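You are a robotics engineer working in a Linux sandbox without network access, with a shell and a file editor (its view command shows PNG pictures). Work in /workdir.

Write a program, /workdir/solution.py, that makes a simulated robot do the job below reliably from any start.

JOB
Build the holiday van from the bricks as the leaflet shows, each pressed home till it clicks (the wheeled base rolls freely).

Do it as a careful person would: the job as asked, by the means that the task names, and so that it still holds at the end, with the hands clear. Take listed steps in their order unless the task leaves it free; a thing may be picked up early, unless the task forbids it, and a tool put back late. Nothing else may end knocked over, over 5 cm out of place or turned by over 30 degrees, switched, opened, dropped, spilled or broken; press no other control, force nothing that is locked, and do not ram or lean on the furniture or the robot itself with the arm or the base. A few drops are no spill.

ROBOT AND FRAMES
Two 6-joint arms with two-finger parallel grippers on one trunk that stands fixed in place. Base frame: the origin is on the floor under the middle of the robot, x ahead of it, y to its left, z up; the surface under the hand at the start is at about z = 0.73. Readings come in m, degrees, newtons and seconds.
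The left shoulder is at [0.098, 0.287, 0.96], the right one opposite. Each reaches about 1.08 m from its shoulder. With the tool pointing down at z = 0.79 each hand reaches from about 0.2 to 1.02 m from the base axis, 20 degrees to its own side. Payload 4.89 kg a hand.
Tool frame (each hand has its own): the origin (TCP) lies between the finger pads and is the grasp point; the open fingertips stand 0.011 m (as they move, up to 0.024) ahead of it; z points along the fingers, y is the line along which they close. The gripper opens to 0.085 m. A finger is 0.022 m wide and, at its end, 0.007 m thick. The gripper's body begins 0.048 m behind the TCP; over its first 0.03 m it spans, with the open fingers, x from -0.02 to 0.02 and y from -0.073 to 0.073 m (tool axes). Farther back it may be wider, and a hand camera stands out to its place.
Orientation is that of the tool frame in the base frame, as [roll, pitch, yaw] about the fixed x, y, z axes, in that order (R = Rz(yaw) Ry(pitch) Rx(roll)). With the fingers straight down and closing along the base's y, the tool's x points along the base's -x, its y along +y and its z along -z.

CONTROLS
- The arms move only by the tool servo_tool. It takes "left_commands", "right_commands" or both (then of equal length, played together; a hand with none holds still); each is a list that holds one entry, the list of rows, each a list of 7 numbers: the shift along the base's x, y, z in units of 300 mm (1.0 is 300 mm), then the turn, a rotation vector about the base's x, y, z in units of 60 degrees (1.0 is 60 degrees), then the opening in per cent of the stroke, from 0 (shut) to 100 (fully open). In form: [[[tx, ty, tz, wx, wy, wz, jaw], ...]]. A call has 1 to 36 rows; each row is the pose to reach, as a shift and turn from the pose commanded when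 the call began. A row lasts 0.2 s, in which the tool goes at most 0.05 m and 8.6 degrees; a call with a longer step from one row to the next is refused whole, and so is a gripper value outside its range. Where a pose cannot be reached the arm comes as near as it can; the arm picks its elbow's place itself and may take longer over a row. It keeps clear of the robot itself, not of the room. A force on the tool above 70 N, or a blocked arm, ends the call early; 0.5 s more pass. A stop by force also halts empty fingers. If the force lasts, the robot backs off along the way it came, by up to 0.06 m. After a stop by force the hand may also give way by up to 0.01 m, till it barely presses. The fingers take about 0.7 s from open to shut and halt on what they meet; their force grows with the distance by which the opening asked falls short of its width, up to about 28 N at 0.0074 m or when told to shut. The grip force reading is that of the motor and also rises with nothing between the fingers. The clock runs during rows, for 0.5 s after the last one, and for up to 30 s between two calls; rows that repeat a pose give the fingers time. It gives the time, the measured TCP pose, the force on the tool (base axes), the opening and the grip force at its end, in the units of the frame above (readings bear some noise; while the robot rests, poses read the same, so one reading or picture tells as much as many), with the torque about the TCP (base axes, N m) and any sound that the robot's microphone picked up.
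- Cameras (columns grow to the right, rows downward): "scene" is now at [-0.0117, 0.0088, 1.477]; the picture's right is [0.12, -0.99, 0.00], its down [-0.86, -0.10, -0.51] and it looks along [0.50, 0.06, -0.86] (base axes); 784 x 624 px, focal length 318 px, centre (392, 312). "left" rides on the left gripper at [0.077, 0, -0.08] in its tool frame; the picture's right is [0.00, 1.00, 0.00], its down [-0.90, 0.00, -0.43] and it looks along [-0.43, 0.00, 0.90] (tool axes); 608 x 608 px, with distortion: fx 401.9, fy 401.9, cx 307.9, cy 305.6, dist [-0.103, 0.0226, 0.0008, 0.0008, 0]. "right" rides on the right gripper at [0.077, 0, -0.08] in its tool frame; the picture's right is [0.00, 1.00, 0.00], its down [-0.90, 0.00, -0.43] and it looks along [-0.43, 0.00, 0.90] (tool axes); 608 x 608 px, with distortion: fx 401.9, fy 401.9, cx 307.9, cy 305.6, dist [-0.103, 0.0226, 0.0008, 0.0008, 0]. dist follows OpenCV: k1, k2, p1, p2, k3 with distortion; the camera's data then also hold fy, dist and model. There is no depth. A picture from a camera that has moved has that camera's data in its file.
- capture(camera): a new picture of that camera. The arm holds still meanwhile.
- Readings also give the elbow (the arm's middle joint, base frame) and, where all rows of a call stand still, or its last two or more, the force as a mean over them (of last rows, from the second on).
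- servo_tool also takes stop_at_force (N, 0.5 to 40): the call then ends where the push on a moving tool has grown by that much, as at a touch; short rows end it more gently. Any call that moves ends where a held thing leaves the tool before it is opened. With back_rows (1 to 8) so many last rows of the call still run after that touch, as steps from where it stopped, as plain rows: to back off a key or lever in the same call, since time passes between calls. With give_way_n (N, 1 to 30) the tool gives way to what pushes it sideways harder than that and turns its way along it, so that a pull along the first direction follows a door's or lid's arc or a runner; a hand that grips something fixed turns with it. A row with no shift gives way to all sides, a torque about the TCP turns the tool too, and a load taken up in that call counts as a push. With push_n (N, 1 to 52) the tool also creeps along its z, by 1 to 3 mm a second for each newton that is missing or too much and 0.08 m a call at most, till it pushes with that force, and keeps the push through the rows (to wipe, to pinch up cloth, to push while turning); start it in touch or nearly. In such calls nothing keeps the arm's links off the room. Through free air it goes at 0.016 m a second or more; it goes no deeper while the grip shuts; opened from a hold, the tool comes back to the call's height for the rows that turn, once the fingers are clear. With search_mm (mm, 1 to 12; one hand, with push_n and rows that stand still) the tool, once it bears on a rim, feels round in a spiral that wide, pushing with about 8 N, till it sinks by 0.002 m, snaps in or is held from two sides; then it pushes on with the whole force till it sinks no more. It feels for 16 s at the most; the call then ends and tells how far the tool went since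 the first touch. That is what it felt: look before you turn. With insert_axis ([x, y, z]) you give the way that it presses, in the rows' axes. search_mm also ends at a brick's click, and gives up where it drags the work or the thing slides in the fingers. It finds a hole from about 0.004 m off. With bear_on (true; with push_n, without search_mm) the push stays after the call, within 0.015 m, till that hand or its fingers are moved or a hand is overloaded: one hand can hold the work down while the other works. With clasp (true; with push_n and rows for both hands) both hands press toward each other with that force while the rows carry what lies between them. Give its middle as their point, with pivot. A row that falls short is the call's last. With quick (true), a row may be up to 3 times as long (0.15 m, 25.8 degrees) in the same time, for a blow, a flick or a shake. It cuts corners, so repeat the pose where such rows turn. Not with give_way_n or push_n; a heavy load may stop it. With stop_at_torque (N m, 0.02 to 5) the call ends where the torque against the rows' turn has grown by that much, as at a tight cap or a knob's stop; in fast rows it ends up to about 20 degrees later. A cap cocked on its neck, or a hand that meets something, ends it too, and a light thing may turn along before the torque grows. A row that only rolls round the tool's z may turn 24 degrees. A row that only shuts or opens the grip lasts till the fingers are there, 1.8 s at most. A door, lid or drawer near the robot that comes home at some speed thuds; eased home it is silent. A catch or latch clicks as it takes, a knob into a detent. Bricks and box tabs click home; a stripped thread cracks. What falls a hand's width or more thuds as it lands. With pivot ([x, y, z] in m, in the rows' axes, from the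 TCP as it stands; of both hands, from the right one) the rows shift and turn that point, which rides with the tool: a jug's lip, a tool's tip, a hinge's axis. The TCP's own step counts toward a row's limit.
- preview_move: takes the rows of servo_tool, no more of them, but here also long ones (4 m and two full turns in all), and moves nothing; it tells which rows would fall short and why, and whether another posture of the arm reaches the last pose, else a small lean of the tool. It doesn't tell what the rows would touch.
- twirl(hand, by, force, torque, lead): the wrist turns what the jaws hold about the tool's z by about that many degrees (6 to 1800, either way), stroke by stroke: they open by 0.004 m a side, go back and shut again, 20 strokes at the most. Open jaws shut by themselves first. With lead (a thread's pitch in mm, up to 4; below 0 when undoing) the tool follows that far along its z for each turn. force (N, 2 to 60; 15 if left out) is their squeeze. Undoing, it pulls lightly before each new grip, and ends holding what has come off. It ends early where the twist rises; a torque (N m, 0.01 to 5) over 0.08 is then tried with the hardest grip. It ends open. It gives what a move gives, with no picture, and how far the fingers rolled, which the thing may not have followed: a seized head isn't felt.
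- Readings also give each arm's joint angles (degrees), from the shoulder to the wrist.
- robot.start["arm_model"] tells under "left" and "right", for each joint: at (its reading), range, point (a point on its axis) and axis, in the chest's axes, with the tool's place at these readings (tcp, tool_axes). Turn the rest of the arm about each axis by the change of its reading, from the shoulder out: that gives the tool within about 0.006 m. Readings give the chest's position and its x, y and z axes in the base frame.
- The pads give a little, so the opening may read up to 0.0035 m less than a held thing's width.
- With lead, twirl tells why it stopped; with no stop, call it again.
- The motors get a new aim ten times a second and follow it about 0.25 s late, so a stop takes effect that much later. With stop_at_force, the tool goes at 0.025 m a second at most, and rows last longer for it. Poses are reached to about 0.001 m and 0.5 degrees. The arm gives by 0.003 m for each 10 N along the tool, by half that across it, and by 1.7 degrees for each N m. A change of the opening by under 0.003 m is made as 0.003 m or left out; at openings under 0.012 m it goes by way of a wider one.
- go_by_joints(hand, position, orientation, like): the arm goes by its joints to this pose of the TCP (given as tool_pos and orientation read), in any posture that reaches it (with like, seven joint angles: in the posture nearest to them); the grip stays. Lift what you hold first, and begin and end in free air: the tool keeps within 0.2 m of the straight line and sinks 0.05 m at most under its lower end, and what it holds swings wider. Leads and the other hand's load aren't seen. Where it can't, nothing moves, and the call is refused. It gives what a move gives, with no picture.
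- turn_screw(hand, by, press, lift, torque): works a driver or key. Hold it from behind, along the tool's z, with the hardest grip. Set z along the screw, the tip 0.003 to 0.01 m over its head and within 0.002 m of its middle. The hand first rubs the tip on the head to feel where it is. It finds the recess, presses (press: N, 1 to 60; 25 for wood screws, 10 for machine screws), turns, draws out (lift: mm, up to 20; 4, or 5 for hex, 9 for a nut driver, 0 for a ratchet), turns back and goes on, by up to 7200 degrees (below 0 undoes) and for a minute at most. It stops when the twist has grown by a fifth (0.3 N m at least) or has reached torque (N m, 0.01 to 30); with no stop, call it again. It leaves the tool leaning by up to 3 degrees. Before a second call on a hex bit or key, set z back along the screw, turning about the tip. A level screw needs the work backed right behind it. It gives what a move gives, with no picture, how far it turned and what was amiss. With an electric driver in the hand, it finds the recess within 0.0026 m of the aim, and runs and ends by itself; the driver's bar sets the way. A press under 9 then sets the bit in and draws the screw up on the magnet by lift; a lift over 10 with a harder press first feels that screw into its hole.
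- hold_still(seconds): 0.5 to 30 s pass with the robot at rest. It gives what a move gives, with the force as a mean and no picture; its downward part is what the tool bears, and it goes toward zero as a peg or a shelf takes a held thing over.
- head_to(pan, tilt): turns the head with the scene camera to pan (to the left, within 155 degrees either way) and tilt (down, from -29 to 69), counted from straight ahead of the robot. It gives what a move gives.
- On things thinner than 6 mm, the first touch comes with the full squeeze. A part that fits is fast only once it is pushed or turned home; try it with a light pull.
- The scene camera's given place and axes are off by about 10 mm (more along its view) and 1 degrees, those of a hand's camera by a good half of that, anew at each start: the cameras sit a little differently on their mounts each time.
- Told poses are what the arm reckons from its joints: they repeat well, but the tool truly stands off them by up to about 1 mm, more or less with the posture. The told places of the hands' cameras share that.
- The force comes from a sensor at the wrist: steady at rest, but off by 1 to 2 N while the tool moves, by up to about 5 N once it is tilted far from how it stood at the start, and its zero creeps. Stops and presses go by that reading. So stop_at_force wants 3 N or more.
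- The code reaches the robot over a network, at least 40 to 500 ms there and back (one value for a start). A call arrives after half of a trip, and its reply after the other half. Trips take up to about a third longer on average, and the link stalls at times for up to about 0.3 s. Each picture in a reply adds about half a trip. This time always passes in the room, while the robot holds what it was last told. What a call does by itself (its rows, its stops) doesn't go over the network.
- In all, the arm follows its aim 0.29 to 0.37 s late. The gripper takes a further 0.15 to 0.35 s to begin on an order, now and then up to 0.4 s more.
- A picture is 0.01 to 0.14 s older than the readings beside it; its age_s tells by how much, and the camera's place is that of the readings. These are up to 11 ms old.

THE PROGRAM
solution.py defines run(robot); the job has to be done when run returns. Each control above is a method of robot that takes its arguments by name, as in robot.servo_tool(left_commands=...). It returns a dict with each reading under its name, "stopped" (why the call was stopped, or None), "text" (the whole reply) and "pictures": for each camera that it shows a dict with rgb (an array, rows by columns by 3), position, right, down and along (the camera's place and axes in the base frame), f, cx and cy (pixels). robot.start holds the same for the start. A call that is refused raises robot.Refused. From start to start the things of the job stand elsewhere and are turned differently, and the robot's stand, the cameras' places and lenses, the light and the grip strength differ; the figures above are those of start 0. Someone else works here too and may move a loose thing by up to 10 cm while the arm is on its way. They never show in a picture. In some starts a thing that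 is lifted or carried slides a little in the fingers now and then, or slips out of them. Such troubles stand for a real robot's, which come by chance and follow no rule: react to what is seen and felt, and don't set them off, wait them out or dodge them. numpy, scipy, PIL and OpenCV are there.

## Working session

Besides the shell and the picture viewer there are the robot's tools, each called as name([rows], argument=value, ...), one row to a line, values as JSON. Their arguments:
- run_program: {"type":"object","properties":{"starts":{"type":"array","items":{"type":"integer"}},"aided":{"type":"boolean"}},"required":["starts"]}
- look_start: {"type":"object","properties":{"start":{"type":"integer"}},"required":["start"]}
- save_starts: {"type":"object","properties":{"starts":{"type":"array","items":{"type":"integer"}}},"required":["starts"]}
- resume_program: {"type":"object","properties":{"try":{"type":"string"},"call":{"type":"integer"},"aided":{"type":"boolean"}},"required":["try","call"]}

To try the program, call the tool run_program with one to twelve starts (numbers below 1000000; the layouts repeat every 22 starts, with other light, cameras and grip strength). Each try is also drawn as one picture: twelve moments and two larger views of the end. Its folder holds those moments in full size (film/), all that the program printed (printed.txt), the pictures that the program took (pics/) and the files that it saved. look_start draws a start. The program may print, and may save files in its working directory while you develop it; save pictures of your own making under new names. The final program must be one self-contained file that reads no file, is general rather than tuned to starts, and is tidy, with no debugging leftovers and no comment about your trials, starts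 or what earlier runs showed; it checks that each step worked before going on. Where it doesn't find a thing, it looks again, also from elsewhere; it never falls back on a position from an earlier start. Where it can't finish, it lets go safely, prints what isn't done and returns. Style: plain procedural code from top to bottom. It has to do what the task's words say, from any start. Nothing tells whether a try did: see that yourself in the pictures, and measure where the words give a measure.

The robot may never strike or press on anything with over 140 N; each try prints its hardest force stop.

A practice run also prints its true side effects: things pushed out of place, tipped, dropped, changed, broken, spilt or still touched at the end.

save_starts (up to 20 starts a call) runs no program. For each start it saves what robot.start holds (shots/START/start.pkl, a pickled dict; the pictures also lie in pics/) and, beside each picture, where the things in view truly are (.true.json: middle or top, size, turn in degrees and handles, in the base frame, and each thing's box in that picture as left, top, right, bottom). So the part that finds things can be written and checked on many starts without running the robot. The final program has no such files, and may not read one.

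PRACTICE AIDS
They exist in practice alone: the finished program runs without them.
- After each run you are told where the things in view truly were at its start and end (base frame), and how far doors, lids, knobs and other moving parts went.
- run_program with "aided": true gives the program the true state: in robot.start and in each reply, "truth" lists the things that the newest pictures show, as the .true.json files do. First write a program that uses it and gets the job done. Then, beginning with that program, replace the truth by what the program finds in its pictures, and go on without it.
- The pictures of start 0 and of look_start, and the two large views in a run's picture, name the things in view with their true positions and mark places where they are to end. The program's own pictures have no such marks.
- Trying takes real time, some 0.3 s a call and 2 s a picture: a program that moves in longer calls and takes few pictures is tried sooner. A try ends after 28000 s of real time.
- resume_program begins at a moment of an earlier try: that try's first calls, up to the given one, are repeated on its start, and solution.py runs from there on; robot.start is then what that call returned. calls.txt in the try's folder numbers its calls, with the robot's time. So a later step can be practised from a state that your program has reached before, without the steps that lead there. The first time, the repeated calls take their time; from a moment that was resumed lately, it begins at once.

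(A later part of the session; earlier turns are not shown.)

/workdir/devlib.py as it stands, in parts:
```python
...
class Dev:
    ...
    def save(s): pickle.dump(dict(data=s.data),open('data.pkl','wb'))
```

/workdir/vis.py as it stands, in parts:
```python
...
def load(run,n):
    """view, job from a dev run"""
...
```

```bash
cd /workdir; sed -n 1,140p solution.py
```

```text
"""Builds the holiday van of the leaflet from loose bricks, with two arms.

The bricks are found by fitting their edge models to the pictures of the hand
cameras. Each is set upright if need be, taken, lined up with the van in one
picture that shows both, and pressed home till it clicks.
"""
import itertools

import cv2
import numpy as np
from scipy.linalg import block_diag
from scipy.optimize import least_squares
from scipy.spatial import cKDTree
from scipy.spatial.distance import cdist
from scipy.spatial.transform import Rotation

MM = 0.001
UP = np.array([0.0, 0.0, 1.0])
FREE, LEVEL, FIXED = np.eye(3), [UP], []  # the axes about which a fit may turn a model
HANDS = ("left", "right")
PARKS = {"left": np.array([0.40, 0.42, 1.12]), "right": np.array([0.40, -0.32, 1.12])}
STROKE = 85.3 * MM
APPROACH = 0.055
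SQUEEZE = 9 * MM  # asked of the fingers beyond a part's width, for their full force
GIVE = 0.45 * MM  # by which the arm yields to each newton of a press

TABLE_Z = 0.730
BOARD_Z = 0.742
BOARD_HALF = np.array([0.17, 0.40])

PITCH = 16 * MM
LAYER = 19.2 * MM
PLATE = 6.4 * MM
STUD = 4.25 * MM
DECK = 31.9 * MM
WALL = 2.4 * MM
PLAY = 0.2 * MM
CAUGHT = 3.5 * MM  # a part less high over its seat than this has the studs inside it
SUNK = 2.2 * MM  # the same for a part under load, which looks lower than it is
HOVER = 1.5 * MM

# Studs along x and y, body height and colour. A part's origin is the middle of
# its underside; on the van its x points ahead and the fingers close along its y.
KINDS = {
    "brick": (2, 4, LAYER, "blue"),
    "slope": (2, 4, LAYER, "blue"),
    "windscreen": (1, 4, 2 * LAYER, "white"),
    "window": (3, 1, 2 * LAYER, "white"),
    "plate": (3, 4, PLATE, "white"),
    "red": (2, 2, LAYER, "red"),
    "yellow": (2, 2, LAYER, "yellow"),
    "green": (2, 2, LAYER, "green"),
    "van": (8, 4, DECK, "any"),
}

# How far the fingertips stay above a part's underside when it is pressed on.
TIP_ROOM = {"brick": 3 * MM, "slope": 2 * MM, "windscreen": 14 * MM, "window": 16 * MM, "plate": 1.2 * MM,
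            "red": 6.5 * MM, "yellow": 6.5 * MM, "green": 6.5 * MM}

# The leaflet: its step, the part, its middle in studs from the middle of the
# base (ahead, left) and its height over the deck.
LEAFLET = [
    (2, "brick", -1, 0, 0),
    (2, "brick", -3, 0, 0),
    (3, "brick", 1, 0, 0),
    (3, "slope", 3, 0, 0),
    (4, "windscreen", 1.5, 0, LAYER),
    (4, "brick", -3, 0, LAYER),
    (5, "window", -0.5, 1.5, LAYER),
    (5, "window", -0.5, -1.5, LAYER),
    (6, "brick", -3, 0, 2 * LAYER),
    (7, "plate", -2.5, 0, 3 * LAYER),
    (7, "plate", 0.5, 0, 3 * LAYER),
    (8, "yellow", -1, 0, 3 * LAYER + PLATE),
    (8, "red", -3, 0, 3 * LAYER + PLATE),
    (8, "green", 1, 0, 3 * LAYER + PLATE),
]


# ---------------------------------------------------------------- poses

def frame(rotation=None, place=(0, 0, 0)):
    pose = np.eye(4)
    if rotation is not None:
        pose[:3, :3] = rotation
    pose[:3, 3] = place
    return pose


def turn(axis, degrees):
    axis = np.eye(3)["xyz".index(axis)] if isinstance(axis, str) else unit(axis)
    return cv2.Rodrigues(axis * np.radians(degrees))[0]


def unit(vector):
    vector = np.asarray(vector, float)
    return vector / np.maximum(np.linalg.norm(vector, axis=-1, keepdims=True), 1e-12)


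def carry(pose, points):
    return np.asarray(points) @ pose[:3, :3].T + pose[:3, 3]


def inverse(pose):
    return frame(pose[:3, :3].T, -pose[:3, :3].T @ pose[:3, 3])


def shifted(pose, by):
    return frame(pose[:3, :3], pose[:3, 3] + by)


def rotvec(rotation):
    return Rotation.from_matrix(rotation).as_rotvec()


def nudged(pose, step, centre):
    """The pose after a shift step[:3] and a turn step[3:] about the centre."""
    spin = cv2.Rodrigues(np.asarray(step[3:], float))[0]
    return frame(spin @ pose[:3, :3], centre + spin @ (pose[:3, 3] - centre) + step[:3])


def step_between(a, b):
    """The shift and turn that take the pose a to b."""
    return np.r_[b[:3, 3] - a[:3, 3], rotvec(b[:3, :3] @ a[:3, :3].T)]


def angle(a, b):
    return np.degrees(np.arccos(np.clip(unit(a) @ unit(b), -1, 1)))


def heading(pose):
    return np.degrees(np.arctan2(pose[1, 0], pose[0, 0]))


def upright(pose):
    return frame(turn("z", heading(pose)), pose[:3, 3])


def least_turn(a, b):
    """The smallest rotation that takes the direction a to b."""
```

```bash
cd /workdir && ls shots/0 shots/0/pics && python - <<'E'
import json
for n in [0,5,11,17,21]:
    d=json.load(open(f'shots/{n}/pics/000_scene.true.json')) if __import__('os').path.exists(f'shots/{n}/pics/000_scene.true.json') else None
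    if d is None: print(n,'none'); continue
    things=d if isinstance(d,list) else d.get('things',d)
    for t in things:
        if 'leaf' in json.dumps(t): print(n,t)
E
```

```text
shots/0:
pics
start.pkl

shots/0/pics:
000_left.json
000_left.png
000_left.true.json
000_right.json
000_right.png
000_right.true.json
000_scene.json
000_scene.png
000_scene.true.json
21 {'name': 'van leaflet', 'centre': [0.779, 0.03, 0.863], 'size': [0.42, 0.193, 0.265], 'yaw': -99.0, 'tilt': 0, 'foot_top_z': [0.73, 0.995], 'box': [314, 114, 473, 245]}
```

```bash
cd /workdir && python - <<'E'
import json,os
from PIL import Image
tiles=[]
for n in range(22):
    best=None
    for cam in ['scene','left','right']:
        p=f'shots/{n}/pics/000_{cam}.true.json'
        if not os.path.exists(p): continue
        d=json.load(open(p))
        things=d if isinstance(d,list) else d.get('things',d)
        for t in things:
            if 'leaf' in t.get('name',''):
                print(n,cam,t['centre'],t['box'])
E
ls runs | tail -30
```

```text
21 scene [0.779, 0.03, 0.863] [314, 114, 473, 245]
21 left [0.779, 0.03, 0.863] [-15, 236, 187, 628]
21 right [0.779, 0.03, 0.863] [266, 242, 632, 607]
022_start121
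022_start123
022_start127
022_start128
022_start129
022_start130
023_start132
023_start133
023_start134
023_start135
023_start136
023_start143
023_start145
023_start149
023_start150
023_start151
023_start152
023_start153
024_start159
024_start160
024_start161
024_start162
024_start163
024_start164
024_start166
024_start168
024_start169
024_start170
025_start166
026_start163
```

View /workdir/shots/21/pics/000_scene.png

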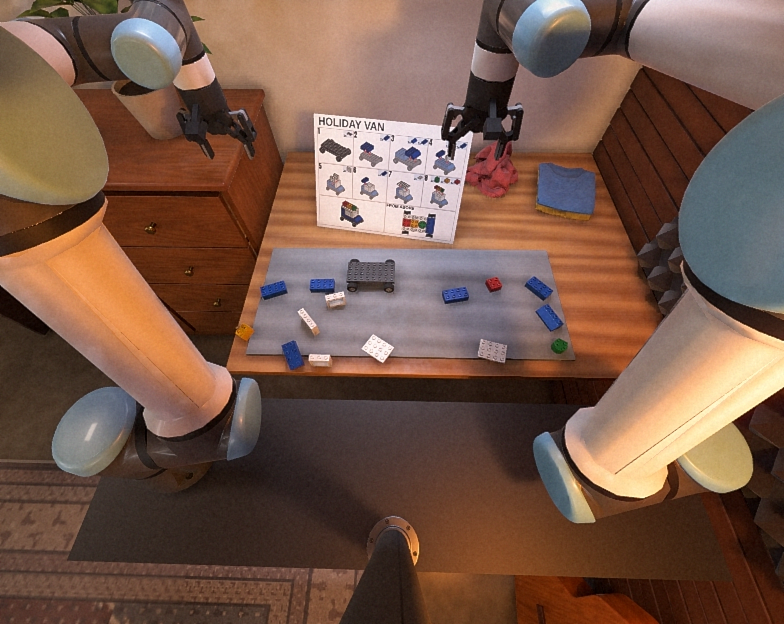

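```bash
cd /workdir && python - <<'E'
import json,os
from PIL import Image
for n in [0,5]:
    d=json.load(open(f'shots/{n}/pics/000_scene.true.json'))
    things=d if isinstance(d,list) else d.get('things',d)
    print(n,[t['name'] for t in things])
W=Image.new('RGB',(6*330,4*270))
for n in range(22):
    im=Image.open(f'shots/{n}/pics/000_scene.png').crop((270,70,520,275)).resize((330,270),Image.LANCZOS)
    W.paste(im,((n%6)*330,(n//6)*270))
W.save('leaf_all.png')
E
```

```text
0 ['dark grey wheeled base', 'blue two-by-four brick', 'blue two-by-four brick', 'blue two-by-four brick', 'blue two-by-four sloped brick', 'blue two-by-four brick', 'white one-by-four window frame', 'white one-by-three window frame', 'white one-by-three window frame', 'blue two-by-four brick', 'white three-by-four building plate', 'white three-by-four building plate', 'red two-by-two brick', 'yellow two-by-two brick', 'green round brick', 'toy wheel']
5 ['dark grey wheeled base', 'blue two-by-four brick', 'blue two-by-four brick', 'blue two-by-four brick', 'blue two-by-four sloped brick', 'blue two-by-four brick', 'white one-by-four window frame', 'white one-by-three window frame', 'white one-by-three window frame', 'blue two-by-four brick', 'white three-by-four building plate', 'white three-by-four building plate', 'red two-by-two brick', 'yellow two-by-two brick', 'green round brick', 'toy wheel']
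```

View /workdir/leaf_all.png

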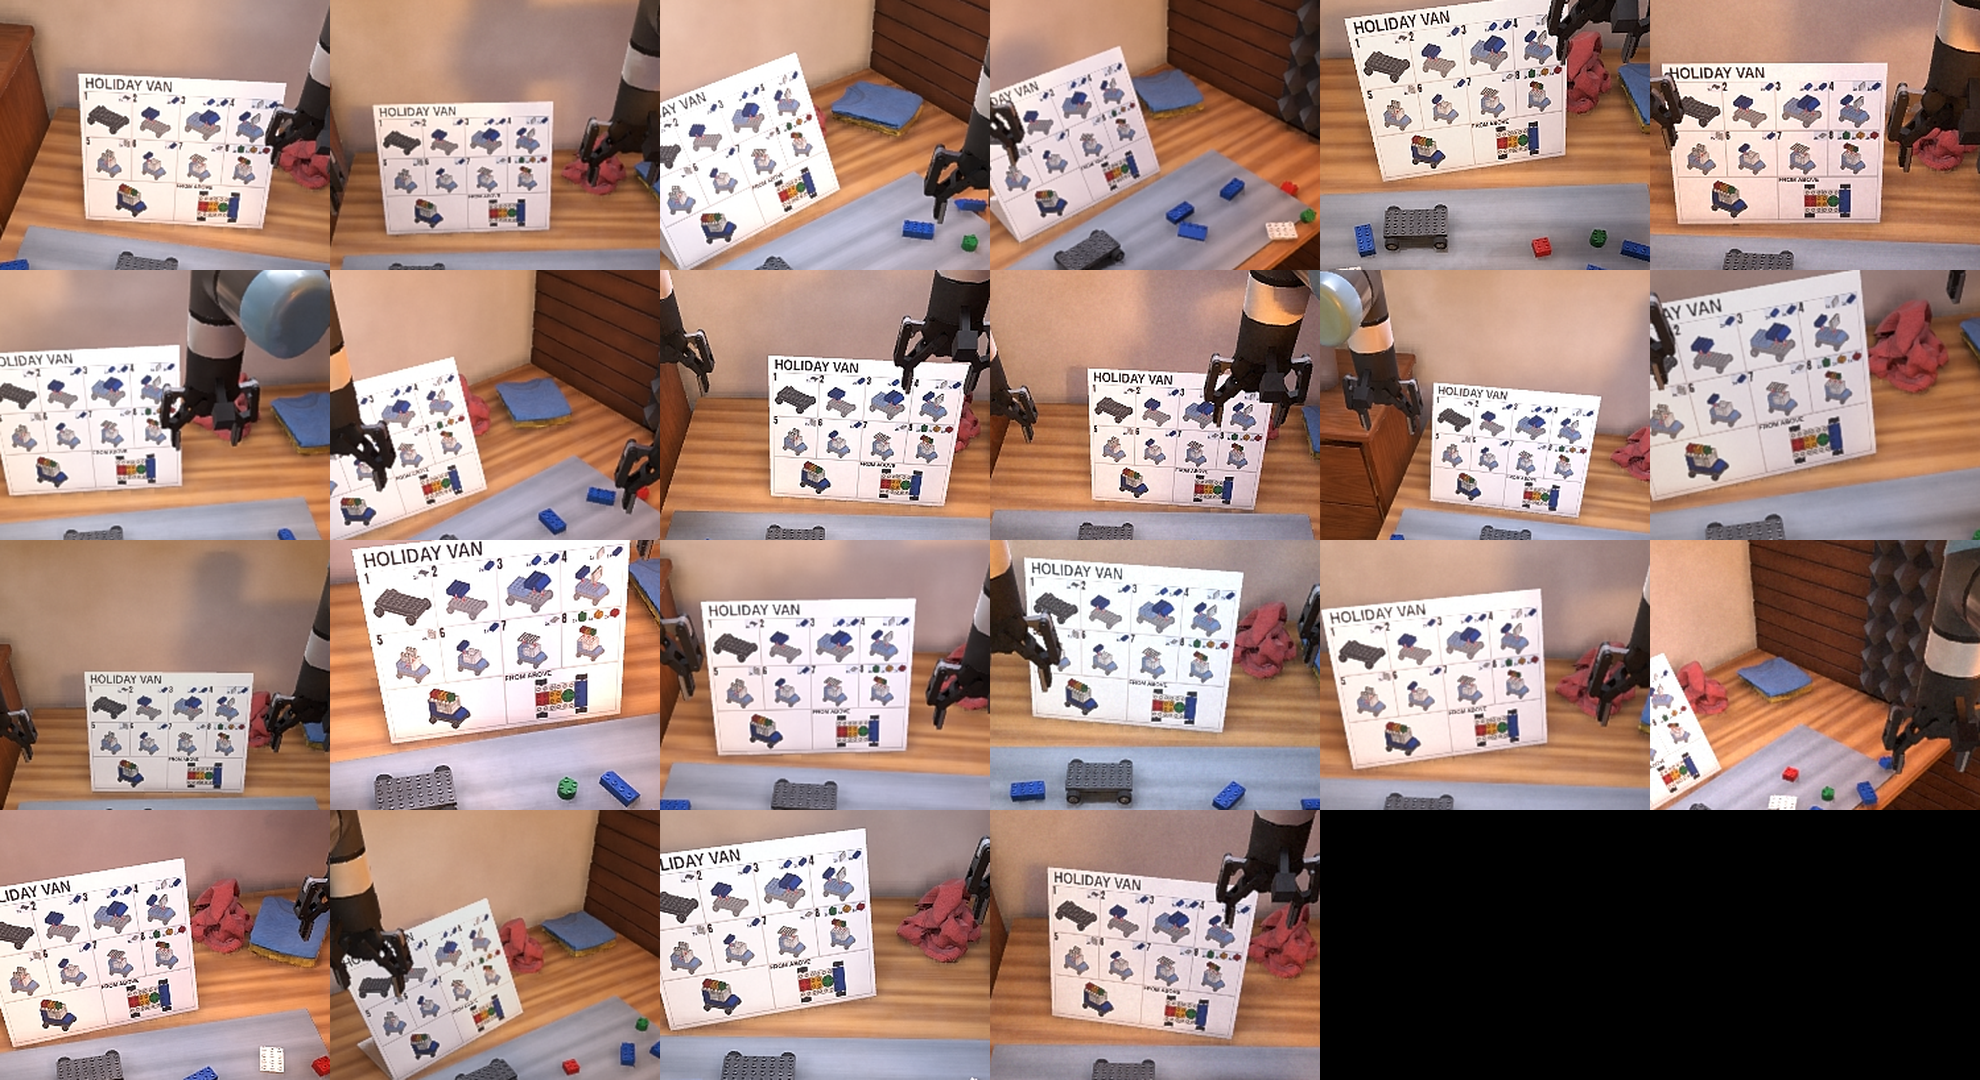

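```bash
cd /workdir && cp solution.py keep/final_a.py && md5sum solution.py
```

```text
377c45d8e7978f0a0dbfdf830853ee6a  solution.py
```

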